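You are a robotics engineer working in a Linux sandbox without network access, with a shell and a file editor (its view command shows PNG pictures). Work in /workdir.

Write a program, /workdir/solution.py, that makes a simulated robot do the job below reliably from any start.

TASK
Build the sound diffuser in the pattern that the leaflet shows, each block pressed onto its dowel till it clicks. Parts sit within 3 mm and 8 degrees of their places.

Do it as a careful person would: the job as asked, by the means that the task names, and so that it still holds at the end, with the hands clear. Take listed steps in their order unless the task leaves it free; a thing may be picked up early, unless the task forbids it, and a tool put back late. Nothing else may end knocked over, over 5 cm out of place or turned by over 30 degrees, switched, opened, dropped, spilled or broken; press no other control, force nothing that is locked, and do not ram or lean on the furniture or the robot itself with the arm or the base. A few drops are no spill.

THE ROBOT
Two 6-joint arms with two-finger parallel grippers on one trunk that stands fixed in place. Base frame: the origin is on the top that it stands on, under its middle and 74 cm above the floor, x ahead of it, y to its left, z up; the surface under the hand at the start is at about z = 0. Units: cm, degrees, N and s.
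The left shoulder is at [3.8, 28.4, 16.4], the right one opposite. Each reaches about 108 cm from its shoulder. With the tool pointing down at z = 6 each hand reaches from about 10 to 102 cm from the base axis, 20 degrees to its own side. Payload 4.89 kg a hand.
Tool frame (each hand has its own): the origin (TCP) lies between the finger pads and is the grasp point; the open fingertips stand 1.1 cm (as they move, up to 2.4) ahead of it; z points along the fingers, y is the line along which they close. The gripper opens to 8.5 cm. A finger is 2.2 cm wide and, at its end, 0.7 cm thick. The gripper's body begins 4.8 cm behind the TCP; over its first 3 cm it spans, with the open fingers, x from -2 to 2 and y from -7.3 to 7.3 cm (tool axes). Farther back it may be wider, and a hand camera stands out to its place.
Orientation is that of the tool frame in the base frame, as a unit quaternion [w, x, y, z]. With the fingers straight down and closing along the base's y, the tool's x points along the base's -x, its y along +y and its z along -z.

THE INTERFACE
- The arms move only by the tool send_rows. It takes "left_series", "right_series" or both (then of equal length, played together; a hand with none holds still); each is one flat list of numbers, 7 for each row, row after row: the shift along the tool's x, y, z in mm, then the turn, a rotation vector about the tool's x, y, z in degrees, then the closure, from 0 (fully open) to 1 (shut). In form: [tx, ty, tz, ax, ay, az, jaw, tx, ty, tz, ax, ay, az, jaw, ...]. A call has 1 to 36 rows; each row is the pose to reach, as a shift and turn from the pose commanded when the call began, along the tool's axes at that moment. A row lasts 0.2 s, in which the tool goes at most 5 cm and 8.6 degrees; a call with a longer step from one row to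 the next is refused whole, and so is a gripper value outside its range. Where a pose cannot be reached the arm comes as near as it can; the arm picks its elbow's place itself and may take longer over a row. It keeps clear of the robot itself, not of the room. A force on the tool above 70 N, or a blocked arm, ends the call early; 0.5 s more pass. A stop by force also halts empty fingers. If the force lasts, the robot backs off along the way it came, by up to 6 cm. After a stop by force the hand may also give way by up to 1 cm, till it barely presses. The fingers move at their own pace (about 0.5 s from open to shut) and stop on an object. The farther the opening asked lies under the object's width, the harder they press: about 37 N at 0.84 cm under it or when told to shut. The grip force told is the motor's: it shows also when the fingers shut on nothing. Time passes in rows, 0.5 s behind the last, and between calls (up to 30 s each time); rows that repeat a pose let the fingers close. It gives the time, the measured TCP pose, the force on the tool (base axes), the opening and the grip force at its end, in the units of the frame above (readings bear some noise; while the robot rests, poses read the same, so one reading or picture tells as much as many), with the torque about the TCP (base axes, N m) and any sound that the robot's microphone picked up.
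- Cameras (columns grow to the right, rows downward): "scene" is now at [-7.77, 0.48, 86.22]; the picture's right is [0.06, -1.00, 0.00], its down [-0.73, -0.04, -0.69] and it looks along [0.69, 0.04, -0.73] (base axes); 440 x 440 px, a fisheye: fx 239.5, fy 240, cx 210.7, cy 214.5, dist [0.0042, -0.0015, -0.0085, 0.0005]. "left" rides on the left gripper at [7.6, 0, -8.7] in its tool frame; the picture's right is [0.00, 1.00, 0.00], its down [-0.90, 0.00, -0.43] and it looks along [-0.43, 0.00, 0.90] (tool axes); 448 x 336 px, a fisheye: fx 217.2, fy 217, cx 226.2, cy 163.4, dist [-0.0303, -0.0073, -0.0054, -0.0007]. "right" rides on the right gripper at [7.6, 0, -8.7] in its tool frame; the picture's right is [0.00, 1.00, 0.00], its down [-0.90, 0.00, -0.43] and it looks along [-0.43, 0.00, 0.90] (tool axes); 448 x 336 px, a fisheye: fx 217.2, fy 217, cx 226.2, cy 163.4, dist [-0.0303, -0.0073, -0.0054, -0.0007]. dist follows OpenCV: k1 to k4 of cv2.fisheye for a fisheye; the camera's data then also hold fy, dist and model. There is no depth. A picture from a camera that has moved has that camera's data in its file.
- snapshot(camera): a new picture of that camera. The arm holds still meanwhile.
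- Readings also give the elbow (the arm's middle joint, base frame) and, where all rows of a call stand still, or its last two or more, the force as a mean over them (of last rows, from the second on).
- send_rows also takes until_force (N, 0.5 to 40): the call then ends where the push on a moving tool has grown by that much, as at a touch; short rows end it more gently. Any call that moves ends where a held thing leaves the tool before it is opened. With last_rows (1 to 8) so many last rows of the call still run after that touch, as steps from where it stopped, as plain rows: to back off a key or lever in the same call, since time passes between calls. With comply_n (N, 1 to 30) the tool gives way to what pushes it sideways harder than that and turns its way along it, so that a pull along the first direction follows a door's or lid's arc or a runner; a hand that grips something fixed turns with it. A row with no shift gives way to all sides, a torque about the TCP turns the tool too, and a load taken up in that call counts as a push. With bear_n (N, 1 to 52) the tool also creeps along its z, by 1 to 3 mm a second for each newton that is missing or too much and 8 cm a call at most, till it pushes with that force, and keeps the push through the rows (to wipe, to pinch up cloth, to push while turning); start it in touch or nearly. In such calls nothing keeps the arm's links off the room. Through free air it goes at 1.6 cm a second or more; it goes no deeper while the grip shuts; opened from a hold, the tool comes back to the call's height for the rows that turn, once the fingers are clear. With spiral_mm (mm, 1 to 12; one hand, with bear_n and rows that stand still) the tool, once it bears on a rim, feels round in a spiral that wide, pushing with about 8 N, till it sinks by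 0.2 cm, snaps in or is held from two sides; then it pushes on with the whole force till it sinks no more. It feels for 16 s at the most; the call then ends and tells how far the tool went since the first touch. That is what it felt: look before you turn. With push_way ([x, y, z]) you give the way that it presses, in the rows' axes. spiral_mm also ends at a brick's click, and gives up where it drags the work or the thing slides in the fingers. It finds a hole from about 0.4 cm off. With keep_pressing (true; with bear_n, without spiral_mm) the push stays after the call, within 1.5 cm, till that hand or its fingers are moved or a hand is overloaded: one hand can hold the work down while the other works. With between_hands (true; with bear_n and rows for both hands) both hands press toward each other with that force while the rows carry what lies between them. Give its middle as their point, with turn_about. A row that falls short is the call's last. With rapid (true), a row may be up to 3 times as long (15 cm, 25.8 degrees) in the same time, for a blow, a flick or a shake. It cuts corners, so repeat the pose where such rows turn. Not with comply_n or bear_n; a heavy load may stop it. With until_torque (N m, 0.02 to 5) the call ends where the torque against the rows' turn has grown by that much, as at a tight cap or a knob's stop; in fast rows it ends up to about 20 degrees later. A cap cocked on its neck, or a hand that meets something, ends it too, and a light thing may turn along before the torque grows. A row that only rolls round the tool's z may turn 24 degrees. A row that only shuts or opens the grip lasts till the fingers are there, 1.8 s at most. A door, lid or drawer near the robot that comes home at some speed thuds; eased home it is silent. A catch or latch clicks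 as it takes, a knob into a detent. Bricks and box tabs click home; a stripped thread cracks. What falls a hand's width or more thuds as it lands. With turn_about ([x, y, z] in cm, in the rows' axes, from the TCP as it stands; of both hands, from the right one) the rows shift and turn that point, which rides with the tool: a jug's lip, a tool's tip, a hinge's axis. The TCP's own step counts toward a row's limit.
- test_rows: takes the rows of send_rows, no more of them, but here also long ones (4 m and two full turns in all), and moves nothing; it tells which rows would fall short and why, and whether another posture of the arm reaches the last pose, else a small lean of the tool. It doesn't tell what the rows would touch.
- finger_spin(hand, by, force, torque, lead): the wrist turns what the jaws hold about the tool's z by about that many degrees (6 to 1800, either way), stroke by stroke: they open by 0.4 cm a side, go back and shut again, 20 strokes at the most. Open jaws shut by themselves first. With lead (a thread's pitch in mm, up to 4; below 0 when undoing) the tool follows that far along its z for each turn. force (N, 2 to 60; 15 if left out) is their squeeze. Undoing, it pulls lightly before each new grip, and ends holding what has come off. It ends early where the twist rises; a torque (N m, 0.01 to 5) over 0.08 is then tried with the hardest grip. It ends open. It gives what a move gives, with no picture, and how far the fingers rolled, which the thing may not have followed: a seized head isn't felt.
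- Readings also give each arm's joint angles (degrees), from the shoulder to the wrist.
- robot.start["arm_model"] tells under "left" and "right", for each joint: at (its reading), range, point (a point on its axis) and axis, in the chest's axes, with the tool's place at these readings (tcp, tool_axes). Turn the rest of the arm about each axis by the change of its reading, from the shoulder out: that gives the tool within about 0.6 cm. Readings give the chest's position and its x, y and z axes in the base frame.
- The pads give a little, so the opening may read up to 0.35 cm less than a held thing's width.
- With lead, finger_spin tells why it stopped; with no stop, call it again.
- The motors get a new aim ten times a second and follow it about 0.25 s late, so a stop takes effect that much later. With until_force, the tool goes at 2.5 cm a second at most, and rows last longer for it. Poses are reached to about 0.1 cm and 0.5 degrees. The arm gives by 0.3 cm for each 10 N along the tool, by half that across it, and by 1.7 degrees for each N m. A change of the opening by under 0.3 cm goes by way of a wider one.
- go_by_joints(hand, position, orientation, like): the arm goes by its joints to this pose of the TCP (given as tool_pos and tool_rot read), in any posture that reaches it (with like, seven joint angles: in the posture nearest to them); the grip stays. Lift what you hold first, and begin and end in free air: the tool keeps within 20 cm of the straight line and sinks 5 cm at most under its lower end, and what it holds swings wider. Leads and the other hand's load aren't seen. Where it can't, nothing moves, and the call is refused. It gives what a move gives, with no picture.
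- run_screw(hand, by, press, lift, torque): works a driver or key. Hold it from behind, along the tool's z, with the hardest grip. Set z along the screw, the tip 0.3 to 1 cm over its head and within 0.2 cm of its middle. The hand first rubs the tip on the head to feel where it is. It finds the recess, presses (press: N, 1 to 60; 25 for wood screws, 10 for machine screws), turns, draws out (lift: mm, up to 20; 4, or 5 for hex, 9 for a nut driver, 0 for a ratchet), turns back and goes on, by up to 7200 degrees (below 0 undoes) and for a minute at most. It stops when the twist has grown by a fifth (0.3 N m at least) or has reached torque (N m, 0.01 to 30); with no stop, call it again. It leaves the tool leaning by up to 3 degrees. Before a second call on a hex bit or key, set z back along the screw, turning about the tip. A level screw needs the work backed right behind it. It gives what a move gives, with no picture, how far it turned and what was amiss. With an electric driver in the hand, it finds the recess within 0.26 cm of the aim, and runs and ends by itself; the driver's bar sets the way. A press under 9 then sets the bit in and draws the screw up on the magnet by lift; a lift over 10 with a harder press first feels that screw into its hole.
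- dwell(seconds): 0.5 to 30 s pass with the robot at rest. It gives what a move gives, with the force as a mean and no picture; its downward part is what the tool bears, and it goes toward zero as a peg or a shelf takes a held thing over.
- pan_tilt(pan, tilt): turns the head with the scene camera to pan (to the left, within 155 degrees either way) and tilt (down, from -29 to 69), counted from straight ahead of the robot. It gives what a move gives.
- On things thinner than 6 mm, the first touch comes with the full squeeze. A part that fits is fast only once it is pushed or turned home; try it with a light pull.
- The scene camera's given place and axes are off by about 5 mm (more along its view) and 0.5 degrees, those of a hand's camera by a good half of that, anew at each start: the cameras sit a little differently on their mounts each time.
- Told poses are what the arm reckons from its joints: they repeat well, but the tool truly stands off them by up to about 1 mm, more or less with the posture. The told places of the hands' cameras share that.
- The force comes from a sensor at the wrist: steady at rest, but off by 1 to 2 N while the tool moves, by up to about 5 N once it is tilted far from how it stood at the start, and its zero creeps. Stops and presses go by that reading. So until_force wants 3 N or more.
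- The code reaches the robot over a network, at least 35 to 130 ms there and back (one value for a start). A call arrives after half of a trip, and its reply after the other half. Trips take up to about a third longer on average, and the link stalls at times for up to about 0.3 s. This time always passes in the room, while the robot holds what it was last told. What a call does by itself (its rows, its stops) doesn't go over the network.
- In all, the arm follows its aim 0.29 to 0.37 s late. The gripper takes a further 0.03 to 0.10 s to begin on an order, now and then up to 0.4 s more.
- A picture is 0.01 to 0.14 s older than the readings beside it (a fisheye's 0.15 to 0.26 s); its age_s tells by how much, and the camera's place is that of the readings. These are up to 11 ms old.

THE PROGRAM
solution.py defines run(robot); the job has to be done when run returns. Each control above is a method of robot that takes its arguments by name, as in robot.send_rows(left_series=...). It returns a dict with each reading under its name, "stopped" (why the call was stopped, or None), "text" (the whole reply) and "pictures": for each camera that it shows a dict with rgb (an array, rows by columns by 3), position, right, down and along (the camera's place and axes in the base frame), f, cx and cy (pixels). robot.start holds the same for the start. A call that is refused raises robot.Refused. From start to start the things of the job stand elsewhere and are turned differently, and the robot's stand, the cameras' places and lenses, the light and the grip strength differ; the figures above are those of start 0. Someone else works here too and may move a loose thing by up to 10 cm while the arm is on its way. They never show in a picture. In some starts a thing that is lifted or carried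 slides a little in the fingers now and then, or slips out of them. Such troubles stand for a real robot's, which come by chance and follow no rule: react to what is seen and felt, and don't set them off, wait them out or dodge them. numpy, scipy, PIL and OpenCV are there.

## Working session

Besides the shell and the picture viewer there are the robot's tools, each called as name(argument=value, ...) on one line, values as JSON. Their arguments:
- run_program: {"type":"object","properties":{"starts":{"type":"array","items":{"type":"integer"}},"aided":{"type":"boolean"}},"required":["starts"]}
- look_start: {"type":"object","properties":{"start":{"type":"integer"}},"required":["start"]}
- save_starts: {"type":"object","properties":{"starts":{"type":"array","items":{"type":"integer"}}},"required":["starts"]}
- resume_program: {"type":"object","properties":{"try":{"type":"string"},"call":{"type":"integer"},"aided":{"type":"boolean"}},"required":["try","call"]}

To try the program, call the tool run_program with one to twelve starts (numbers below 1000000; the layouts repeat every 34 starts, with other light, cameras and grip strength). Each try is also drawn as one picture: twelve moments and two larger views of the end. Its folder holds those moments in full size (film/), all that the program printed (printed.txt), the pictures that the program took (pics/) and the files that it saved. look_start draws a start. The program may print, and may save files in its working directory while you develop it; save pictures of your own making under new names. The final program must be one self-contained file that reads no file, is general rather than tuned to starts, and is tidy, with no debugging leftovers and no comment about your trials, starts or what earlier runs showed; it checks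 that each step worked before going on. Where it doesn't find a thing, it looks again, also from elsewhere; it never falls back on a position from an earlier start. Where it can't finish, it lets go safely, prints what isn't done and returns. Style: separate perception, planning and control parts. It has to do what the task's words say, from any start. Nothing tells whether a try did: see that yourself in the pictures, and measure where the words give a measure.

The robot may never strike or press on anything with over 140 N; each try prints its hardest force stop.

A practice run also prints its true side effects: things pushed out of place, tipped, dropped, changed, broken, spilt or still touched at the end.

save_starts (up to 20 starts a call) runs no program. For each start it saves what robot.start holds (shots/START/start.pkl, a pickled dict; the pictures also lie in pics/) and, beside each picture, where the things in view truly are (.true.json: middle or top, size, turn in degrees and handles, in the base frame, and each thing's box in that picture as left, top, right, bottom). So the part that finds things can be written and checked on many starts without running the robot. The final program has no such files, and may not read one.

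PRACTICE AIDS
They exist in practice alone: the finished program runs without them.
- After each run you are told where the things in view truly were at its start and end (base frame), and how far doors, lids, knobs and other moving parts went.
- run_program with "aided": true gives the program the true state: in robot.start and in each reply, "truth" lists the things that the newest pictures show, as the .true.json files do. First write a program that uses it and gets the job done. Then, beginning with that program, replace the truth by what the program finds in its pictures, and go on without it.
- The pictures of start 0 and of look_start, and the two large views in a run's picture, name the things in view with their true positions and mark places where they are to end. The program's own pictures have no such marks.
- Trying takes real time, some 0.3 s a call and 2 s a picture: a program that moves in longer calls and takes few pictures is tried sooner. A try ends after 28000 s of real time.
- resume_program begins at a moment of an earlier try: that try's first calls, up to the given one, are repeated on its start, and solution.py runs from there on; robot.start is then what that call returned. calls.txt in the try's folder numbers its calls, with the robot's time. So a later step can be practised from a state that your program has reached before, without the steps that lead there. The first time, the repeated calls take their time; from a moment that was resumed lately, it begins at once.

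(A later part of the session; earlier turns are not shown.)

```bash
cd /workdir && sed -n 271,530p parts/p5*
```

```text
                      side, poses, self.hands[side].opening, self.load(side), TRAVEL_MARGIN)) if room > 0]
        tries = 0
        for _, side, T in sorted(trials, key=lambda trial: trial[0]):
            arm = self.arms[side]
            own = np.concatenate([part[0] for part in arm.links(arm.inverse(T)[0], bulk=(1, 0))] + [self.fixtures()])
            if sphere_gap(bead(apply(T, CAMERA_AT), point, 1.0, 2.0)[:-1], own) > 0:
                legs, tries = self.route(side, T), tries + 1
                if legs or tries == 8:
                    return legs and Move(side, legs)
        return None

    # ---- picking

    def pick(self, block, purpose, tight=False):
        """A move to take a block: to "seat" it, to "turn" it a quarter nearer to upright, or to "shift" it."""
        margin, most_tilt = (0.0, MOST_TILT + 8) if tight else (GRASP_MARGIN, MOST_TILT)
        trials = []
        for side in SIDES:
            options = []
            for cost, grasp in grasps(block.colour):
                tools = [block.T @ flat_pose(0, 0, spin) @ grasp for spin in (0, 90, 180, 270)]
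                tools = [T for T in tools if tilt(T) <= most_tilt]
                later = self.later_cost(side, block, grasp, purpose) if tools else None
                if later is not None:
                    options += [(cost + later + (tilt(T) / 60) ** 2, T) for T in tools]
            if not options:
                continue
            costs, tools = (np.array(column) for column in zip(*options))
            costs += self.effort(side, tools)
            shut = self.clearance(side, tools, WIDTH, but=block)
            usable = (shut > margin) & (self.failed(tools) < 2)
            costs, tools, shut = costs[usable], tools[usable], shut[usable]
            for narrowness, opening in ((0, 7.4), (0.3, 6.4), (0.8, 5.6)) if len(tools) else ():
                room = self.clearance(side, tools, opening, but=block)
                total = costs + narrowness + np.maximum(1.2 - room, 0) + np.maximum(0.6 - shut, 0)
                trials += [(cost, side, T, opening) for cost, T, r in zip(total, tools, room) if r > margin]
        routes = 0
        for _, side, T, opening in sorted(trials, key=lambda trial: trial[0]):
            ready = self.free_pose(side, [backed(T, by) for by in (7, 10, 13, 17)], FULL_OPENING)
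            if (ready is not None and self.clearance(side, straight(ready, T), opening, but=block).min() > margin
                    and self.lift(side, T, block)):
                legs, routes = self.route(side, ready), routes + 1
                if legs or routes == 6:
                    return legs and Move(side, legs, T, opening, block)
        return None

    def later_cost(self, side, block, grasp, purpose):
        """What a grasp costs when the block is put down again; None if it doesn't serve the purpose."""
        if purpose == "seat":
            return tilt(grasp) / 10 if self.seatings(side, block.colour, grasp) else None
        for R in RESTING:
            gain = block.turns_left() - Block(block.colour, pose(R)).turns_left()
            if gain >= (purpose == "turn") and tilt(R @ grasp[:3, :3]) <= MOST_TILT:
                return (tilt(R @ grasp[:3, :3]) / 60) ** 2 - gain
        return None

    def lift(self, side, tool, block):
        """Poses that lift a block clear of its neighbours."""
        load = load_spheres(block.colour, inverse(block.T) @ tool, -0.6)
        lifts = [[shifted(tool, by * way) for by in np.arange(1.0, 12)] for way in self.ways_out(side, tool)]
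        lifts = [poses for poses in lifts if self.clearance(side, poses, WIDTH, load, but=block).min() > 0]
        return max(lifts, default=None,
                   key=lambda poses: min(0, self.clearance(side, poses[-1], WIDTH, load, TRAVEL_MARGIN + 0.6, but=block)[0]))

    def slides(self, block):
        """Ways in which a block can slide on the level, the shortest first."""
        world = self.world
        outline = apply(block.T, block_outline(block.colour, 1.5).points)
        things = world.screens(block) + world.frame_boxes() + world.leaflet_boxes() + world.keep_out()
        feet = self.fixtures()
        for slide in (length * way for length in (8, 12, 16) for way in compass(16)):
            path = outline + np.linspace(0, 1, 9)[:, None, None] * slide
            over = world.board_edge(path) < 0.3
            room = np.min([box.distance(path).min(1) for box in things]
                          + [(np.linalg.norm(path[..., None, :] - feet[:, :3], axis=-1) - feet[:, 3]).min((1, 2))], axis=0)
            if ((over[-1] == over[0].all()).all() and (over <= over[0]).all() and room.min() > min(0.5, room[0] - 0.1)
                    and world.on_desk(path[-1], 1).all() and 8 < (block.centre + slide)[0] < 64):
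                yield slide

    def graspable_at(self, block, slide):
        here, block.T = block.T, shifted(block.T, slide)
        move, block.T = self.pick(block, "shift"), here
        return move is not None

    def drag(self, block):
        """A move to slide a low block, under the shut fingertips, to where it can be grasped."""
        upright = np.abs(block.T[2, :3]).argmax()
        top = block.centre + block.half[upright] * np.sign(block.T[2, upright]) * block.T[:3, upright]
        if top[2] > 7 or self.drags >= MOST_DRAGS:
            return None
        turns = [turn(axis, lean) @ turn(Z, roll) @ DOWN for lean in (0, 15, 30, 42, 54) for axis in compass(12 if lean else 1)
                 for roll in range(0, 360, 45)]
        for slide in self.slides(block):
            touch = top - 0.9 * unit(slide) + 0.6 * Z  # behind the middle, or the block would tip over
            tools = np.array([pose(R, touch - R @ lowest_tip(R)) for R in turns])
            trials = [(cost + (tilt(T) / 45) ** 2 + max(0, 1.5 - room), side, T) for side in SIDES for cost, T, room in zip(
                self.effort(side, tools), tools, self.clearance(side, tools, 0, but=block)) if room > GRASP_MARGIN]
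            if not trials or not all(self.graspable_at(block, share * slide) for share in (1, 0.7)):
                continue
            for _, side, T in sorted(trials, key=lambda trial: trial[0])[:30]:
                end = shifted(T, slide)
                ready = self.free_pose(side, [backed(T, by) for by in (7, 10, 13, 17)], FULL_OPENING)
                path = [*straight(T if ready is None else ready, T), *straight(T, end), *straight(end, backed(end, 7))]
                legs = ready is not None and self.clearance(side, path, 0, but=block).min() > GRASP_MARGIN and self.route(side, ready)
                if legs:
                    return Move(side, legs, T, 0, block, slide=slide)
        return None

    def hindrances(self, blocks):
        """Loose blocks that may keep the arms from these, the likeliest first."""
        def nearness(block):
            to_base = min(np.hypot(*(block.centre - arm.base)[:2]) for arm in self.arms.values())
            tall = block.corners()[:, 2].max() > 7
            return min(*(np.linalg.norm(block.centre - target.centre) for target in blocks if target is not block),
                       self.world.frame_boxes()[0].distance(block.centre) + 2, to_base - 10 if tall else 99)

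        return sorted((block for block in self.world.loose if blocks and nearness(block) < 16), key=nearness)

    def advance(self, block, tight=False):
        """A move that brings a block of the due colour nearer to its dowel, if only to a roomier spot."""
        return (self.pick(block, "turn" if block.turns_left() else "seat", tight)
                or (block.moves < 2 and (tight or not block.turns_left()) and self.pick(block, "shift", tight)))

    def frees(self, blocks, due):
        """A move that could take a due block if these blocks were gone."""
        loose, self.world.loose = self.world.loose, [block for block in self.world.loose if block not in blocks]
        freed = next(filter(None, (self.advance(block, tight=True) for block in due if block not in blocks)), None)
        self.world.loose = loose
        return freed

    def picks(self):
        """Tries at a next move, the best first: off the frame, the colour that is due, then what is in its way."""
        world, self.wanted = self.world, NO_SPHERES
        due = sorted((block for block in world.loose if block.colour == world.due()), key=Block.turns_left)
        for block in world.loose:
            outline = apply(block.T, block_outline(block.colour, 1.1).points)
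            if world.frame_boxes()[0].distance(outline * (1, 1, 0)).min() < 0.3:
                yield (block in due and self.advance(block)) or self.pick(block, "shift") or self.pick(block, "shift", True)
        yield from (self.advance(block) for block in due)
        hindrances = [block for block in self.hindrances(due) if block.moves < MOST_MOVES]
        yield from (self.advance(block, tight=True) for block in due)
        for count in (1, 2, 3, len(hindrances)):
            for group in itertools.combinations(hindrances[:len(hindrances) if count > 3 else 8 - count], count):
                freed = self.frees(group, due)
                if freed:
                    spheres = self.swept(freed)
                    self.wanted = spheres[spheres[:, 2] - spheres[:, 3] < TRAVEL_HEIGHT - 2]
                    yield from (self.pick(block, "shift", tight) for tight in (False, True) for block in group)
        yield from (self.drag(block) for block in due)
        yield from (self.pick(block, "shift", True) for block in due + hindrances if block.moves < (MOST_MOVES if block in due else 1))

    def next_pick(self):
        return next(filter(None, self.picks()), None)

    # ---- putting down

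    def seatings(self, side, colour, grasp):
        """(cost, cell, tool pose) for each way to press a block home that is held so."""
        if tilt(grasp) > 20:
            return []
        world = self.world
        cells = [cell for cell in world.free_cells(colour) for _ in range(4)]
        tools = np.array([world.frame @ seat(cell, colour) @ flat_pose(0, 0, 90 * k) @ grasp for k, cell in enumerate(cells)])
        if not cells:
            return []
        room = np.min([self.clearance(side, [shifted(T, by * Z) for T in tools], opening)
                       for opening, by in ((WIDTH, 0), (RELEASE_OPENING, 0), (RELEASE_OPENING, 3), (WIDTH, 7))], axis=0)
        eyes = tools[:, :2, :3] @ CAMERA_AT + tools[:, :2, 3]
        to_base = np.min([np.linalg.norm(tools[:, :2, 3] - arm.base[:2], axis=1) for arm in self.arms.values()], axis=0)
        costs = (self.effort(side, tools) + 0.06 * np.linalg.norm(eyes - world.frame[:2, 3], axis=1)
                 + np.maximum(1.0 - room, 0) + 0.5 * np.maximum(27 - to_base, 0))
        return sorted((trial for trial, r in zip(zip(costs, cells, tools), room) if r > 0.2), key=lambda trial: trial[0])

    def seating(self, side):
        """A move to over a free dowel for the held block."""
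        hand, world = self.hands[side], self.world
        colour = hand.block.colour
        tallest = max([DOWEL_TOP - PLATE_TOP] + [HEIGHTS[placed] for placed in world.placed.values()])
        for _, cell, T in self.seatings(side, colour, hand.grasp)[:6]:
            column = apply(T, self.load(side)[:, :3])[None] + np.arange(0, 12, 2.0)[:, None, None] * Z
            if any(block.distance(column).min() < 0.3 for block in world.loose):
                continue
            ready = self.free_pose(side, [shifted(T, (tallest + by) * Z) for by in (2.5, 5.5, 9, 13)], WIDTH, self.load(side))
            legs = ready is not None and self.route(side, ready)
            if legs:
                return Move(side, legs, T, cell=cell)
        return None

    def descent(self, move):
        """Tool poses from over a cell to just over its dowel, each as far from the neighbours as can be."""
        world = self.world
        neighbours = [(PLATE_TOP + HEIGHTS[colour], PITCH * (cell_offset(cell) - cell_offset(move.cell)))
                      for cell, colour in world.placed.items() if np.abs(np.subtract(cell, move.cell)).max() == 1]
        shifts = grid(np.linspace(-0.3, 0.3, 7), np.linspace(-0.3, 0.3, 7))
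        stops = []
        for level in sorted({top for top, _ in neighbours}, reverse=True):
            gaps = np.min([np.abs(place - shifts).max(1) for top, place in neighbours if top >= level], axis=0)
            best = shifts[(gaps - 0.1 * np.linalg.norm(shifts, axis=1)).argmax()]
            stops += [(*best, level + 0.8), (*best, level - 0.5)]
        stops.append((0, 0, DOWEL_TOP + 0.4))
        return [shifted(move.goal, world.frame[:3, :3] @ stop - PLATE_TOP * Z) for stop in stops]

    def free_spots(self, colour, near, radius):
        """(cost, point) of flat places with room for a block and the hand, out of the way of the blocks that are due."""
        world = self.world
        spots = grid(np.arange(16, 59, 2.5), np.arange(world.desk[0] + 10, world.desk[1] - 7, 2.5), [0])
        edge = world.board_edge(spots)
        spots[edge < 0, 2] = BOARD_SIZE[2]
        boxes = world.loose + world.frame_boxes() + world.leaflet_boxes()
        room = np.min([box.distance(spots + 3 * Z) for box in boxes], axis=0) - radius
        to_base = np.min([np.linalg.norm(spots[:, :2] - arm.base[:2], axis=1) for arm in self.arms.values()], axis=0)
        costs = (0.4 * np.maximum(7 - room, 0) + 0.3 * np.maximum(11 - world.frame_boxes()[0].distance(spots), 0)
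                 + 0.3 * np.maximum(32 - to_base, 0) + 0.025 * np.linalg.norm(spots[:, :2] - near[:2], axis=1))
        for block in world.loose:
            if block.colour == world.due() != colour:
                costs += 0.25 * np.maximum(20 - block.distance(spots), 0)
        if len(self.wanted):
            apart = np.linalg.norm(spots[:, None, :2] - self.wanted[:, :2], axis=-1) - self.wanted[:, 3]
            costs += 3 * (apart.min(1) < radius + 1)
        usable = (np.abs(edge) > radius + 0.8) & (room > 1.5) & (to_base > 26)
        chosen = []
        for cost, spot in sorted(zip(costs[usable], spots[usable]), key=lambda pair: pair[0]):
            if len(chosen) < 20 and all(np.linalg.norm(spot - taken) > 4.5 for _, taken in chosen):
                chosen.append((cost, spot))
        return chosen

    def set_down(self, side):
        """A move to over a free spot, where the held block comes to rest as near to upright as the grasp lets it."""
        hand = self.hands[side]
        for R in (*RESTING, DOWN @ hand.grasp[:3, :3].T):
            if tilt(R @ hand.grasp[:3, :3]) > MOST_TILT + 10:
                continue
            extent = np.abs(R) @ hand.block.half
            rise = max(extent[2], tip_lead(WIDTH) + 0.35 - R[2] @ hand.grasp[:3, 3])
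            options = [(cost, pose(turn(Z, yaw) @ R, spot + rise * Z) @ hand.grasp)
                       for cost, spot in self.free_spots(hand.block.colour, hand.T[:3, 3], np.hypot(*extent[:2]))
                       for yaw in range(0, 360, 30)]
            if not options:
                continue
            costs, tools = (np.array(column) for column in zip(*options))
            room = np.min([self.clearance(side, [backed(T, by) for T in tools], opening)
                           for opening, by in ((WIDTH, 0), (7.0, 0), (7.0, 4), (7.0, 9))], axis=0)
            onward = self.clearance(side, tools @ inverse(hand.grasp) @ onward_grasp(hand.block.colour, R), 7.4)
            costs += self.effort(side, tools) + np.maximum(1.5 - room, 0) + 3 * np.clip(1.2 - onward, 0, 1)
            for i in [i for i in np.argsort(costs) if room[i] > GRASP_MARGIN][:12]:
                ready = self.free_pose(side, [shifted(tools[i], by * Z) for by in (3, 6, 10, 14)], WIDTH, self.load(side))
                legs = ready is not None and self.route(side, ready)
                if legs:
                    return Move(side, legs, tools[i])
        return None
```

```bash
cd /workdir && cat parts/p6*
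```

```text
# ======================================================================================
# Control
# ======================================================================================
class Setback(Exception):
    """A step didn't work out; the job looks again and plans anew."""


class Stuck(Exception):
    """The job can't go on."""


def paced(start, leg, stride):
    """One pose for each row along a leg: at most `stride` cm or its like in degrees, and eased at both ends."""
    path = [start, *leg]
    lengths = np.cumsum([0] + [max(d, a / 1.65, 1e-6) for d, a in map(gap, path, path[1:])])
    if lengths[-1] < 1e-3:
        return []
    pace = np.ones(int(np.ceil(lengths[-1] / stride)) + 1)
    pace[[0, -1]] = 0.5
    marks = np.cumsum(pace) / pace.sum() * lengths[-1]
    after = np.minimum(np.searchsorted(lengths, marks), len(path) - 1)
    return [blend(path[i - 1], path[i], (mark - lengths[i - 1]) / (lengths[i] - lengths[i - 1])) for mark, i in zip(marks, after)]


class Body:
    """Moves the arms and takes the pictures."""

    def __init__(self, robot):
        self.robot, self.reading = robot, robot.start
        self.arms = {side: Arm(side, robot.start) for side in SIDES}
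        self.hands = {side: Hand(self.measured(side)) for side in SIDES}
        self.lenses = {camera: Lens() for camera in (*SIDES, "scene")}
        self.jaws = dict.fromkeys(SIDES, 0.0)
        self.clicked = False

    def measured(self, side):
        w, x, y, z = self.reading[side + "_tool_rot"]
        return pose(Rotation.from_quat([x, y, z, w]).as_matrix(), self.reading[side + "_tool_pos"])

    def width(self, side):
        return self.reading[side + "_grip_width"]

    def holds_block(self, side):
        return self.jaws[side] == 1 and abs(self.width(side) - WIDTH) < 0.4

    def send(self, side, poses, **options):
        """One call of rows; tells whether it ran to its end."""
        hand = self.hands[side]
        rows = []
        for T in poses:
            step = inverse(hand.T) @ T
            rows += [*(10 * step[:3, 3]), *rotvec(step[:3, :3]), self.jaws[side]]
        try:
            self.reading = self.robot.send_rows(**{side + "_series": [float(value) for value in rows]}, **options)
        except self.robot.Refused as refusal:
            raise Setback(f"a move was refused: {refusal}")
        self.clicked |= "snap" in str(self.reading.get("heard"))
        stopped = self.reading["stopped"]
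        hand.T = self.measured(side) if stopped or "bear_n" in options else poses[-1]
        return not stopped

    def follow(self, side, legs, stride=4.6, **options):
        """Runs along legs of poses; tells whether the hand got to their end."""
        poses = [self.hands[side].T]
        for leg in legs:
            poses += paced(poses[-1], leg, stride)
        poses = poses[1:] + poses[-1:]
        while poses:
            count = 1
            while count < min(36, len(poses)) and gap(self.hands[side].T, poses[count])[1] < 100:
                count += 1
            if not self.send(side, poses[:count], **options):
                return False
            poses = poses[count:]
        return True

    def travel(self, side, legs, stride=4.6):
        """Runs along legs through free air."""
        arrived = self.follow(side, legs, stride)
        hand = self.hands[side]
        distance, angle = gap(self.measured(side), hand.T)
        if distance > 0.15 or angle > 0.8:
            hand.T = self.measured(side)
        if not arrived or distance > 1.5 or angle > 5:
            raise Setback(f"the {side} hand didn't arrive: {self.reading['stopped']}")

    def feel(self, side, poses, force, stride=0.5):
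        """Runs slowly along poses; tells whether the hand met that force on the way."""
        return not self.follow(side, [poses], stride, until_force=force)

    def bear_down(self, side, poses, force, **options):
        down = [float(value) for value in -Z @ self.hands[side].T[:3, :3]]
        self.send(side, poses, bear_n=force, push_way=down, **options)

    def search_hole(self, side):
        """Feels round for the dowel with the held block, and presses it on."""
        self.bear_down(side, [self.hands[side].T] * 5, 12, spiral_mm=4)

    def wipe(self, side, slide):
        """Slides the hand on the level, with a light push down."""
        T = self.hands[side].T
        self.bear_down(side, [T] * 4 + paced(T, [shifted(T, slide)], 0.55), 6)

    def relax(self, side):
        """Takes the push off the hand, which stays where it is."""
        self.send(side, [self.measured(side)] * 2)

    def grip(self, side, opening):
        self.jaws[side] = 1 - opening / FULL_OPENING
        self.send(side, [self.hands[side].T])
        self.hands[side].opening = WIDTH if self.holds_block(side) else max(opening, self.width(side))

    def turn_head(self, pan, tilt_down):
        self.reading = self.robot.pan_tilt(pan=pan, tilt=tilt_down)

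    def view(self, camera, picture):
        spheres = [MAST]
        for side, arm in self.arms.items():
            spheres += [arm.foot, arm.spheres(self.measured(side), self.width(side), bulk=(1, 0, 0, 0))[0]]
        return View(picture, self.lenses[camera], np.concatenate(spheres))

    def look(self, camera):
        return self.view(camera, self.robot.snapshot(camera=camera)["pictures"][camera])


def go(body, planner, move):
    """Runs the route of a move, once the other arm has made way for all of it."""
    idle, needed = other(move.side), planner.swept(move)
    in_the_way = sphere_gap(planner.body_spheres(idle), needed) < ARM_GAP
    if in_the_way or not planner.is_parked(idle):
        legs = planner.parking(idle, needed)
        if legs:
            body.travel(idle, legs)
    try:
        if sphere_gap(planner.body_spheres(idle), needed) < ARM_GAP:
            body.travel(move.side, planner.parking(move.side) or [])
            raise Setback(f"the {idle} arm can't make way")
        body.travel(move.side, move.legs)
    except Setback:
        planner.failures.append((move.side, move.ready if move.goal is None else move.goal))
        raise
```

```bash
cd /workdir && sed -n 1,260p parts/p7*
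```

```text
# ======================================================================================
# The job: looking about
# ======================================================================================
SURVEY_SPOTS = ((58, 54), (40, 54), (22, 54), (22, 31), (40, 31), (58, 31), (44, 9), (22, 9))  # on the left half
HOLE_CONTRAST = 0.2


class Scout:
    """Decides where to look, and keeps the world model in step with the pictures."""

    def __init__(self, body, planner, world):
        self.body, self.planner, self.world = body, planner, world
        self.lost_near = []  # places from where blocks went missing
        self.unfound = 0  # blocks that the last thorough search didn't turn up

    def held(self):
        return [Block(hand.block.colour, hand.T @ inverse(hand.grasp)) for hand in self.body.hands.values() if hand.block]

    def missing(self, colour):
        known = [block.colour for block in self.world.loose + self.held()] + list(self.world.placed.values())
        return EACH - known.count(colour)

    def look_at(self, point, distance, count=1, **wishes):
        """Up to `count` pictures of a point, each from elsewhere."""
        views = []
        for _ in range(count + 2):
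            move = self.planner.viewpoint(np.array(point, float), distance, unlike=views, **wishes)
            if not move:
                break
            try:
                go(self.body, self.planner, move)
            except Setback:
                continue
            views.append(self.body.look(move.side))
            if len(views) == count:
                break
        return views

    def sweep(self, distance=44):
        """Pictures of the whole desk."""
        return [view for side, sign in SIDES.items() for x, y in SURVEY_SPOTS
                for view in self.look_at((x, sign * y, 0), distance, sides=[side]) or self.look_at((x, sign * y, 0), distance)]

    def learn_hues(self, views):
        for lens in self.body.lenses.values():
            lens.learn_hue([view for view in views if view.lens is lens])

    def check_shoulders(self):
        """Finds the tall blocks that a shoulder could sweep away, before either arm turns."""
        body, planner = self.body, self.planner
        views = [body.view(camera, picture) for camera, picture in body.reading["pictures"].items()]
        for side, hand in body.hands.items():
            body.travel(side, [straight(hand.T, shifted(hand.T, max(0, 38 - hand.T[2, 3]) * Z))])
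        for side, arm in body.arms.items():
            for shape in ((18, 58, 40, 90, 0), (-3, 82, 52, 90, 0), PARKED[0]):
                goal = arm.forward(np.array([(planner.joints(side)[0], *shape)]))[0]
                legs = planner.route(side, goal, beside=planner.body_spheres(other(side)))
                if legs:
                    body.travel(side, legs)
                    views += [] if shape is PARKED[0] else [body.look(side)]
        body.turn_head(0, 62)
        views.append(body.look("scene"))
        self.learn_hues(views)
        for colour in ("blue", "black"):
            self.world.loose += search_blocks(views, self.world, colour, planner.fixtures(), ((3, 34), (-70, 70)))
        planner.hold_yaw = False

    def survey(self):
        """Finds all the things of the job and reads the leaflet."""
        world = self.world
        self.check_shoulders()
        for distance in (44, 50, 46):
            views = self.sweep(distance)
            self.learn_hues(views)
            world.desk, world.sheet = search_desk(views), search_sheet(views)
            frame = search_frame(views, world)
            if world.sheet is not None and frame.support > 0.2:
                break
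        else:
            raise Stuck("the frame or the leaflet isn't to be seen")
        world.frame = frame.T
        views = self.calibrate(views)
        world.boards = search_boards(views, world)
        world.loose = []
        self.add_blocks(views)
        self.read_pattern(views)

    def calibrate(self, views):
        """Learns from pictures of the frame how the hand cameras sit; gives the pictures that still show it truly."""
        world = self.world
        for _ in range(3):
            close = [view for side in SIDES for view in self.look_at(apply(world.frame, 2 * Z), 25, 3, sides=[side])]
            latest = search_frame(close[-2:] or views, world)
            moved = latest.support > 0.2 and gap(latest.T, world.frame)[0] > 1.5
            frame = None if moved else calibrate_lenses(views + close, world)
            if frame is not None:
                world.frame = frame @ flat_pose(0, 0, 0 if hanger_lead(views + close, frame, world.loose) > 0 else 180)
                return views + close
            views = self.sweep()
            world.frame = search_frame(views, world).T
        raise Stuck("the frame isn't to be seen well")

    def read_pattern(self, views):
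        """Reads the leaflet till three pictures agree."""
        world = self.world
        chart, readings = apply(world.sheet, (*CHART_AT, 1.0)), []
        for distance in (30, 24, 36, None):
            readings += filter(None, (read_chart(view, world.sheet, world.loose) for view in views))
            likeliest_reading = max(readings, key=readings.count, default=None)
            if readings.count(likeliest_reading) >= (3 if distance else 1):
                world.pattern = likeliest_reading
                return
            views = self.look_at(chart, distance, 2, way=world.sheet[:3, 2] + 0.3 * Z, spread=15) if distance else []
        raise Stuck("the leaflet's pattern can't be read")

    def add_blocks(self, views, near=None, radius=0.0):
        """Adds the missing blocks that these pictures show, all over the desk or near a point."""
        region = {} if near is None else {"region": [(middle - radius, middle + radius) for middle in near[:2]]}
        for colour in ("orange", "blue", "black", "cream"):
            if views and self.missing(colour) > 0:
                self.world.loose += search_blocks(views, self.world, colour, self.planner.fixtures(), **region)

    def examine_doubtful(self):
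        """Takes a close look at blocks that the pictures leave in doubt, and drops those that are too many."""
        world = self.world
        for block in sorted(world.loose, key=lambda block: block.support):
            if not block.examined and (block.support < 0.65 or self.missing(block.colour) < 0):
                block.examined = True
                views = self.look_at(block.centre, 26, 2, but=block)
                if views:
                    world.loose.remove(block)
                    region = [(middle - 10, middle + 10) for middle in block.centre[:2]]
                    for found in search_blocks(views, world, block.colour, self.planner.fixtures(), region):
                        found.examined, found.moves = True, block.moves
                        world.loose.append(found)
        for block in sorted(world.loose, key=lambda block: block.support):
            if self.missing(block.colour) < 0:
                world.loose.remove(block)

    def doubt_all(self):
        """Has the blocks that are due, and all that may be in their way, looked at anew."""
        due = [block for block in self.world.loose if block.colour == self.world.due()]
        for block in due + self.planner.hindrances(due):
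            block.examined, block.support = False, 0.0
        self.unfound = 0

    def find_blocks(self):
        """Looks for the blocks that are missing: near where they were, all over the desk, then in its hidden corners."""
        def lacking():
            self.examine_doubtful()
            return sum(self.missing(colour) for colour in COLOURS)

        views = []
        while self.lost_near:
            point = self.lost_near.pop() * (1, 1, 0) + 3 * Z
            if lacking() > self.unfound:
                views = self.look_at(point, 36, 3)
                self.confirm_frame(views)
                self.add_blocks(views, point, 24)
        world = self.world
        if lacking() > self.unfound or not any(block.colour == world.due() for block in world.loose):
            views += self.sweep(46)
            self.confirm_frame(views)
            world.boards = search_boards(views, world)
            self.add_blocks(views)
            spots = grid(np.arange(5, 76, 3), np.arange(world.desk[0] + 2, world.desk[1], 3), [2.5])
            spots = spots[np.min([box.distance(spots) for box in world.screens() + world.leaflet_boxes()], axis=0) > 1.5]
            for _ in range(14):
                if not lacking():
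                    break
                seen = sum(view.sees(spots, world.screens()) * (30 / np.linalg.norm(spots - view.eye, axis=1)) ** 2 for view in views)
                spot = spots[np.argmin(seen)]
                spots = spots[np.linalg.norm(spots - spot, axis=1) > 9]
                close = self.look_at(spot, 32)
                views += close
                self.add_blocks(close, spot, 20)
        self.unfound = lacking()

    def confirm_frame(self, views):
        """Finds the frame anew if the nearest of these pictures shows its place, but not the frame."""
        world = self.world
        for view in best_views(views, apply(world.frame, 3 * Z), [], 1):
            if view.sees(world.frame_boxes()[0].corners()).mean() > 0.7 and track_frame(view, world, self.held()) is None:
                self.find_frame()

    def find_frame(self):
        world = self.world
        middle = world.frame[:3, 3]
        views = self.look_at(middle + 4 * Z, 40, 2)
        fit = search_frame(views, world, *[(c - 16, c + 16) for c in middle[:2]])
        if fit.support < 0.5:
            fit = search_frame(self.sweep(46), world)
        if fit.support < 0.35:
            raise Setback("the frame isn't to be seen")
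        world.frame = fit.T

    def lose(self, block):
        self.world.loose.remove(block)
        self.lost_near.append(block.centre)

    def review(self, view, but=None):
        """Forgets the blocks that a picture shows to be gone from their places."""
        for block in list(self.world.loose):
            if block is not but and seems_gone(view, block, self.world.screens(block) + self.held()):
                self.lose(block)

    def track_block(self, block, view):
        """Refines a block's pose and ends from a close picture."""
        world = self.world
        self.review(view, block)
        screens = world.screens(block)
        supports = screens + world.boards + world.frame_boxes()
        fit = refit_block([view], block.colour, block.T, screens, supports)
        if fit.support < 0.5 or not could_rest(Block(block.colour, fit.T), world, screens):
            self.lose(block)
            raise Setback(f"the {block.colour} block isn't where it was")
        joint = fit_block([view] + block.views[:3], block.colour, fit.T, screens, (0.4, 0.3, 0.25), 0.7)
        agreed = joint.support > fit.support - 0.2 and gap(joint.T, fit.T)[0] < 0.5
        same_axis = fit.T[:3, 2] @ block.T[:3, 2] > 0.8
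        block.T, block.views = (joint.T, [view] + block.views) if agreed else (fit.T, [view])
        block.T, block.ends_known = settled(block, world), block.ends_known and same_axis
        if not block.ends_known and block.T[2, 2] < -0.5:
            block.turn_ends()
        for end in (1, -1):
            contrast = hole_contrast(view, block, end, screens)
            if contrast is not None:
                if (contrast > HOLE_CONTRAST) == (end == 1):
                    block.turn_ends()
                block.ends_known = True
                break

    def seek_hole(self, block):
        """Looks at an end of a lying block, to see whether that is the one with the hole."""
        block.ends_sought = True
        middle = apply(self.world.frame, 0 * Z)
        for end in sorted((1, -1), key=lambda end: -end * block.T[:3, 2] @ (unit(middle - block.centre) + 3 * Z)):
            normal = end * block.T[:3, 2]
            point = block.centre + (block.half[2] + 0.6) * normal
            if not block.ends_known and normal[2] > -0.25:
                for view in self.look_at(point, 19, way=normal + 0.85 * Z, spread=8, but=block):
                    self.track_block(block, view)

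    def track_held(self, side, view):
        """Measures how the block sits in the fingers."""
        hand, tool = self.body.hands[side], self.body.measured(side)
        fit = fit_held(view, hand.block.colour, tool @ inverse(hand.grasp))
        if fit.support > 0.35:
            hand.grasp = inverse(fit.T) @ tool


# ======================================================================================
# The job: building
# ======================================================================================
MOST_STEPS = 220


class Builder:
    def __init__(self, robot):
        self.world, self.body = World(), Body(robot)
        self.planner = Planner(self.body.arms, self.body.hands, self.world)
```

```bash
cd /workdir && sed -n 261,510p parts/p7*; cat dev_tail.py
```

```text
        self.scout = Scout(self.body, self.planner, self.world)
        self.misses = 0  # of the held block at the dowel
        self.fresh_looks = 0  # at the whole desk, since a block last clicked home

    def build(self):
        self.scout.survey()
        for _ in range(MOST_STEPS):
            try:
                side = self.busy_hand()
                if side:
                    self.deliver(side)
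                elif self.world.due():
                    self.fetch()
                else:
                    return
            except Setback as setback:
                print("Trying again:", setback)
        raise Stuck("too many tries")

    def busy_hand(self):
        """The hand that holds a block, if any; one that has lost its block is opened."""
        for side, hand in self.body.hands.items():
            if hand.block and self.body.holds_block(side):
                return side
            if hand.block:
                print(f"The {hand.block.colour} block has slipped out of the {side} hand.")
                self.scout.lost_near.append(apply(hand.T @ inverse(hand.grasp), 0 * Z))
                hand.block = None
                self.body.travel(side, [straight(hand.T, shifted(hand.T, max(0, 20 - hand.T[2, 3]) * Z))])
                self.body.grip(side, FULL_OPENING)
        return None

    def is_ready(self, move):
        distance, angle = gap(self.body.hands[move.side].T, move.ready)
        return distance < 3.5 and angle < 12

    def fetch(self):
        """Goes to the next block, looks at it and takes it."""
        scout, planner = self.scout, self.planner
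        scout.find_blocks()
        move = planner.next_pick()
        if not move:
            self.fresh_looks += 1
            if self.fresh_looks > 2:
                raise Stuck(f"no {self.world.due()} block can be found or reached")
            scout.doubt_all()
            planner.failures.clear()
            return
        block = move.block
        if block.turns_left() == 1 and not (block.ends_known or block.ends_sought):
            scout.seek_hole(block)
            return
        go(self.body, planner, move)
        scout.track_block(block, self.body.look(move.side))
        if not scout.lost_near:
            move = planner.next_pick()
            if move and move.block is block and self.is_ready(move):
                (self.take if move.slide is None else self.drag)(move)

    def drag(self, move):
        """Slides a block along under the shut fingertips, and has it looked at anew."""
        body, side, block = self.body, move.side, move.block
        self.planner.drags += 1
        go(body, self.planner, move)
        body.grip(side, 0)
        if not body.feel(side, [shifted(move.goal, Z)], 6) and body.feel(side, [shifted(move.goal, -1.5 * Z)], 4, 0.25):
            body.wipe(side, move.slide)
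            block.T, block.views = shifted(block.T, move.slide / 2), []
        else:
            self.planner.failures.append((side, move.goal))
        block.examined, block.support = False, 0.0
        body.relax(side)
        self.withdraw(side, backed(body.hands[side].T, 7))

    def take(self, move):
        body, planner, side, block = self.body, self.planner, move.side, move.block
        hand = body.hands[side]
        go(body, planner, move)
        body.grip(side, move.opening)
        arrived = not body.feel(side, [move.goal], 6) and gap(body.measured(side), move.goal)[0] < 0.5
        if arrived:
            body.grip(side, 0)
        if not body.holds_block(side):
            planner.failures.append((side, move.goal))
            body.grip(side, min(FULL_OPENING, max(move.opening, body.width(side) + 0.8)))
            self.withdraw(side, move.ready)
            self.scout.lose(block)
            raise Setback(f"the {block.colour} block wasn't grasped")
        lift = planner.lift(side, move.goal, block)
        self.world.loose.remove(block)
        hand.block, hand.grasp, self.misses = block, centred(inverse(block.T) @ move.goal), 0
        cell = self.cell_under(block)
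        if cell and self.holds_fast(side):
            self.leave_on(side, cell)
            return
        body.travel(side, [lift], 2.5)
        self.scout.track_held(side, body.look(side))

    def withdraw(self, side, to):
        """Draws the empty hand back, and opens it."""
        self.body.travel(side, [straight(self.body.hands[side].T, to)], 2.5)
        self.body.grip(side, FULL_OPENING)

    def cell_under(self, block):
        """The free cell of its own colour on which a block sits home, if any."""
        return next((cell for cell in self.world.free_cells(block.colour) if block.turns_left() == 0
                     and gap(self.world.frame @ seat(cell, block.colour), block.T)[0] < 0.4), None)

    def holds_fast(self, side):
        """Tries the held block with a light pull."""
        body = self.body
        body.relax(side)
        seated = body.hands[side].T
        fast = body.feel(side, [shifted(seated, 0.9 * Z)], 4.5, 0.15) and body.holds_block(side)
        if fast:
            body.follow(side, [[seated]], 0.3)
        return fast

    def deliver(self, side):
        """Takes the held block to its dowel, or else to a free spot."""
        body, planner, scout, world = self.body, self.planner, self.scout, self.world
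        hand = body.hands[side]
        move = hand.block.colour == world.due() and self.misses < 4 and planner.seating(side)
        if not move:
            self.set_down(side)
            return
        go(body, planner, move)
        view = body.look(side)
        scout.track_held(side, view)
        scout.review(view)
        frame = track_frame(view, world, scout.held())
        if frame is None:
            planner.failures.append((side, move.goal))
            scout.find_frame()
            raise Setback("the frame wasn't where it had been")
        world.frame = frame
        move = planner.seating(side)
        if move and self.is_ready(move):
            self.press_on(move)

    def press_on(self, move):
        """Lowers the held block between its neighbours, and presses it onto the dowel till it clicks."""
        body, side = self.body, move.side
        hand = body.hands[side]

        def height():
            return body.measured(side)[2, 3] - move.goal[2, 3]

        path = self.planner.descent(move)
        over = shifted(path[0], (move.ready[2, 3] - path[0][2, 3]) * Z)
        body.clicked = False
        body.travel(side, [straight(hand.T, over)], 1.5)
        if not body.feel(side, path, 6, 0.35):
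            body.feel(side, [shifted(move.goal, -0.7 * Z)], 12, 0.15)
        before = np.inf
        while not body.clicked and body.holds_block(side) and 0.5 < height() < before - 0.5:
            before = height()
            body.search_hole(side)
        if not body.clicked and body.holds_block(side) and height() < 0.5:
            body.feel(side, [shifted(hand.T, -0.9 * Z)], 18, 0.15)
        if body.holds_block(side) and (body.clicked or (height() < 0.5 and self.holds_fast(side))):
            self.leave_on(side, move.cell)
            return
        self.misses += 1
        if self.misses > 1:
            self.planner.failures.append((side, move.goal))
        body.travel(side, [straight(hand.T, shifted(hand.T, (move.ready[2, 3] - hand.T[2, 3]) * Z))], 1.0)
        if body.holds_block(side):
            raise Setback("the block didn't click home")

    def leave_on(self, side, cell):
        body, hand = self.body, self.body.hands[side]
        self.world.placed[cell], hand.block = hand.block.colour, None
        self.fresh_looks = self.planner.drags = 0
        body.relax(side)
        body.grip(side, RELEASE_OPENING)
        self.withdraw(side, shifted(hand.T, max(5, TRAVEL_HEIGHT + 2.5 - hand.T[2, 3]) * Z))

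    def set_down(self, side):
        """Puts the held block down on a free spot, and lets go of it once the desk bears it."""
        body, planner, scout = self.body, self.planner, self.scout
        hand = body.hands[side]
        for looked in (False, True):
            move = planner.set_down(side)
            if not move:
                raise Stuck("there is no room to put a block down")
            go(body, planner, move)
            if not looked:
                view = body.look(side)
                scout.track_held(side, view)
                scout.review(view)
        borne = body.feel(side, [shifted(move.goal, -1.6 * Z)], 4, 0.25)
        if not body.holds_block(side):
            return
        if not borne or body.measured(side)[2, 3] > move.goal[2, 3] + 1.5:
            planner.failures.append((side, move.goal))
            body.travel(side, [straight(hand.T, move.ready)], 1.5)
            raise Setback("the spot isn't as it looked")
        block, hand.block = hand.block, None
        block.T, block.views, block.moves = hand.T @ inverse(hand.grasp), [], block.moves + 1
        block.T = settled(block, self.world)
        self.world.loose.append(block)
        body.relax(side)
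        body.grip(side, 7.0)
        self.withdraw(side, backed(hand.T, 9))

    def let_go(self, side):
        """Lowers the held block where it is, till something bears it, and lets go of it."""
        body, hand = self.body, self.body.hands[side]
        body.feel(side, [shifted(hand.T, -hand.T[2, 3] * Z)], 4)
        hand.block = None
        body.relax(side)
        body.grip(side, RELEASE_OPENING)
        self.withdraw(side, shifted(hand.T, TRAVEL_HEIGHT * Z))

    def finish(self):
        """Lets go of what is still held, takes the hands away, and tells what isn't done."""
        for attempt in range(6):
            try:
                side = self.busy_hand()
                if side:
                    (self.set_down if attempt < 3 else self.let_go)(side)
                    continue
                for side in SIDES:
                    legs = self.planner.parking(side)
                    if legs and not self.planner.is_parked(side):
                        self.body.travel(side, legs)
                break
            except (Setback, Stuck) as trouble:
                print("While clearing the hands:", trouble)
        left = [cell for cell in CELLS if cell not in self.world.placed]
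        print(f"Not done: the dowels at (row, column) {left} have no block." if left else "All twelve blocks have clicked home.")


def run(robot):
    builder = Builder(robot)
    try:
        builder.build()
    except (Setback, Stuck) as reason:
        print("Stopping:", reason)
    builder.finish()


# ---------------- dev instrumentation
import pickle, time, traceback, builtins
np.set_printoptions(precision=2, suppress=True, linewidth=200)
_S = dict(shots=[], t0=time.time(), b=None, calls=0)
def log(*a):
    b = _S['b']
    with open('log.txt', 'a') as f: builtins.print(f"[{b.body.reading['t'] if b else 0:.0f} p{len(_S['shots'])}]", *a, file=f)
def print(*a): log('PRINT', *a)
def bs(b): return f"{b.colour}{b.centre} t{angle_between(b.T[:3,2],Z):.0f} s{b.support:.2f}"
def gs(g): return f"{g[:3,3]} {rotvec(g[:3,:3]@DOWN.T)}"
def spy(owner, name, after):
    f = getattr(owner, name) if owner else globals()[name]
    def g(*a, **k):
        t = time.process_time(); r = f(*a, **k); after(r, time.process_time() - t, *a, **k); return r
    setattr(owner, name, g) if owner else globals().__setitem__(name, g)
def _state():
    b = _S['b']; w = b.world
    return dict(frame=w.frame, sheet=w.sheet, desk=w.desk, boards=[x.T for x in w.boards], loose=[(x.colour, x.T, x.ends_known, x.moves) for x in w.loose], pattern=dict(w.pattern), placed=dict(w.placed),
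                hands={s: (h.T, h.opening, h.block.colour if h.block else None, h.grasp) for s, h in b.body.hands.items()}, lenses={c: (l.error, l.hue) for c, l in b.body.lenses.items()})
def _view(r, dt, self, camera, picture):
    r.n = len(_S['shots'])
    _S['shots'].append(dict(cam=camera, pic={k: v for k, v in picture.items() if k != 'rgb'}, png=cv2.imencode('.png', np.asarray(picture['rgb'], np.uint8))[1], tag='',
                            reading={k: v for k, v in self.reading.items() if k not in ('pictures', 'arm_model', 'truth', 'text')}, state=_state()))
spy(Body, 'view', _view)
def _send(r, dt, self, side, poses, **o):
    _S['calls'] += 1; R = self.reading
    if R['stopped'] or R.get('heard') or 'bear_n' in o: log('  send', side[0], o.get('until_force', 'spiral' if o else ''), 'p', R[side + '_tool_pos'], 'F', R[side + '_ft_force'], 'w', R[side + '_grip_width'], (R['stopped'] or '').replace('stopped in row', '').replace('the force on the tool changed', 'F')[:(150 if 'bear_n' in o else 24 if o else 90)], R.get('heard'))
    elif gap(self.measured(side), poses[-1])[0] > 0.5: log('  SHORT', side[0], poses[-1][:3, 3], R[side + '_tool_pos'], R[side + '_joint angles'], R['text'][:200])
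spy(Body, 'send', _send)
spy(Scout, 'check_shoulders', lambda r, dt, s: log('shoulders', [bs(b) for b in s.world.loose], [s.planner.free_yaws(k) for k in SIDES]))
spy(Scout, 'survey', lambda r, dt, s: log('survey', s.world.desk, s.world.frame[:2, 3], round(heading(s.world.frame[:, 0]), 1), ''.join(c[:3][-1] + c[0] for c in s.world.pattern.values()), [l.error[:3] for l in s.body.lenses.values()], '\n   ' + '\n   '.join(bs(b) for b in s.world.loose)))
spy(Scout, 'look_at', lambda r, dt, s, p, d, n=1, **k: log('look_at', np.array(p), d, len(r), 'of', n) if d < 43 or not r else 0)
spy(Scout, 'add_blocks', lambda r, dt, s, v, near=None, radius=0: log('add', near, {c: s.missing(c) for c in COLOURS if s.missing(c)}))
spy(Scout, 'lose', lambda r, dt, s, b: log('LOSE', bs(b)))
spy(Scout, 'find_frame', lambda r, dt, s: log('FINDFRAME', s.world.frame[:2, 3], round(heading(s.world.frame[:, 0]), 1)))
spy(Scout, 'track_block', lambda r, dt, s, b, v: log('tracked', bs(b), b.ends_known, len(b.views)))
spy(None, 'hole_contrast', lambda r, dt, v, b, e, s: log('  hole', b.colour, e, round(r, 3), 't', round(angle_between(b.T[:3, 2], Z))) if r is not None else 0)
spy(None, 'fit_held', lambda r, dt, v, c, T: log('  held', c, round(r.support, 2), r.count, (inverse(T) @ r.T)[:3, 3], rotvec((inverse(T) @ r.T)[:3, :3])))
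spy(None, 'track_frame', lambda r, dt, v, w, o=(): log('  frame', None if r is None else ((inverse(w.frame) @ r)[:2, 3], round(heading((inverse(w.frame) @ r)[:, 0]), 2)), round(fit_frame([v], w, w.frame if r is None else r, (.15,), o).support, 2)))
spy(Planner, 'next_pick', lambda r, dt, s: log('pick', r and (r.side, bs(r.block), r.opening, 'tilt', round(tilt(r.goal)), 'pitch', round(tilt(inverse(r.block.T) @ r.goal))), f'{dt:.1f}s'))
spy(Planner, 'set_down', lambda r, dt, s, side: log('set_down', r and (r.goal[:3, 3], round(tilt(r.goal))), f'{dt:.1f}s'))
spy(Planner, 'seating', lambda r, dt, s, side: log('NO SEATING', gs(s.hands[side].grasp)) if not r and tilt(s.hands[side].grasp) < 25 else 0)
spy(Builder, 'leave_on', lambda r, dt, s, side, cell: log('PLACED', cell, s.world.placed[cell], len(s.world.placed)))
_po = Builder.press_on
def _p(self, move): _S['goal'] = move.goal; _S['sp'] = 0; return _po(self, move)
Builder.press_on = _p
_lo = Builder.leave_on
def _l(self, side, cell):
    if 'goal' in _S: log('  ERR', side[0], self.body.hands[side].block.colour, (inverse(_S['goal']) @ self.body.measured(side))[:3, 3], 'spirals', _S['sp'], 'pitch', round(tilt(self.body.hands[side].grasp)))
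    return _lo(self, side, cell)
Builder.leave_on = _l
spy(Body, 'search_hole', lambda r, dt, s, side: _S.__setitem__('sp', _S['sp'] + 1))
_init = Builder.__init__
def _i(self, robot): _init(self, robot); _S['b'] = self
Builder.__init__ = _i
_fetch = Builder.fetch
def _f(self):
    if self.body.reading['t'] > 1500: raise Stuck('DEV LIMIT')
    return _fetch(self)
Builder.fetch = _f
_run = run
def run(robot):
    try: _run(robot)
    except Exception: log('CRASH', traceback.format_exc())
    log('END placed', len(_S['b'].world.placed), 'calls', _S['calls'], 'real', round(time.time() - _S['t0']), 'cpu', round(time.process_time()))
    pickle.dump(dict(shots=_S['shots'], state=_state()), open('dev.pkl', 'wb'))
```

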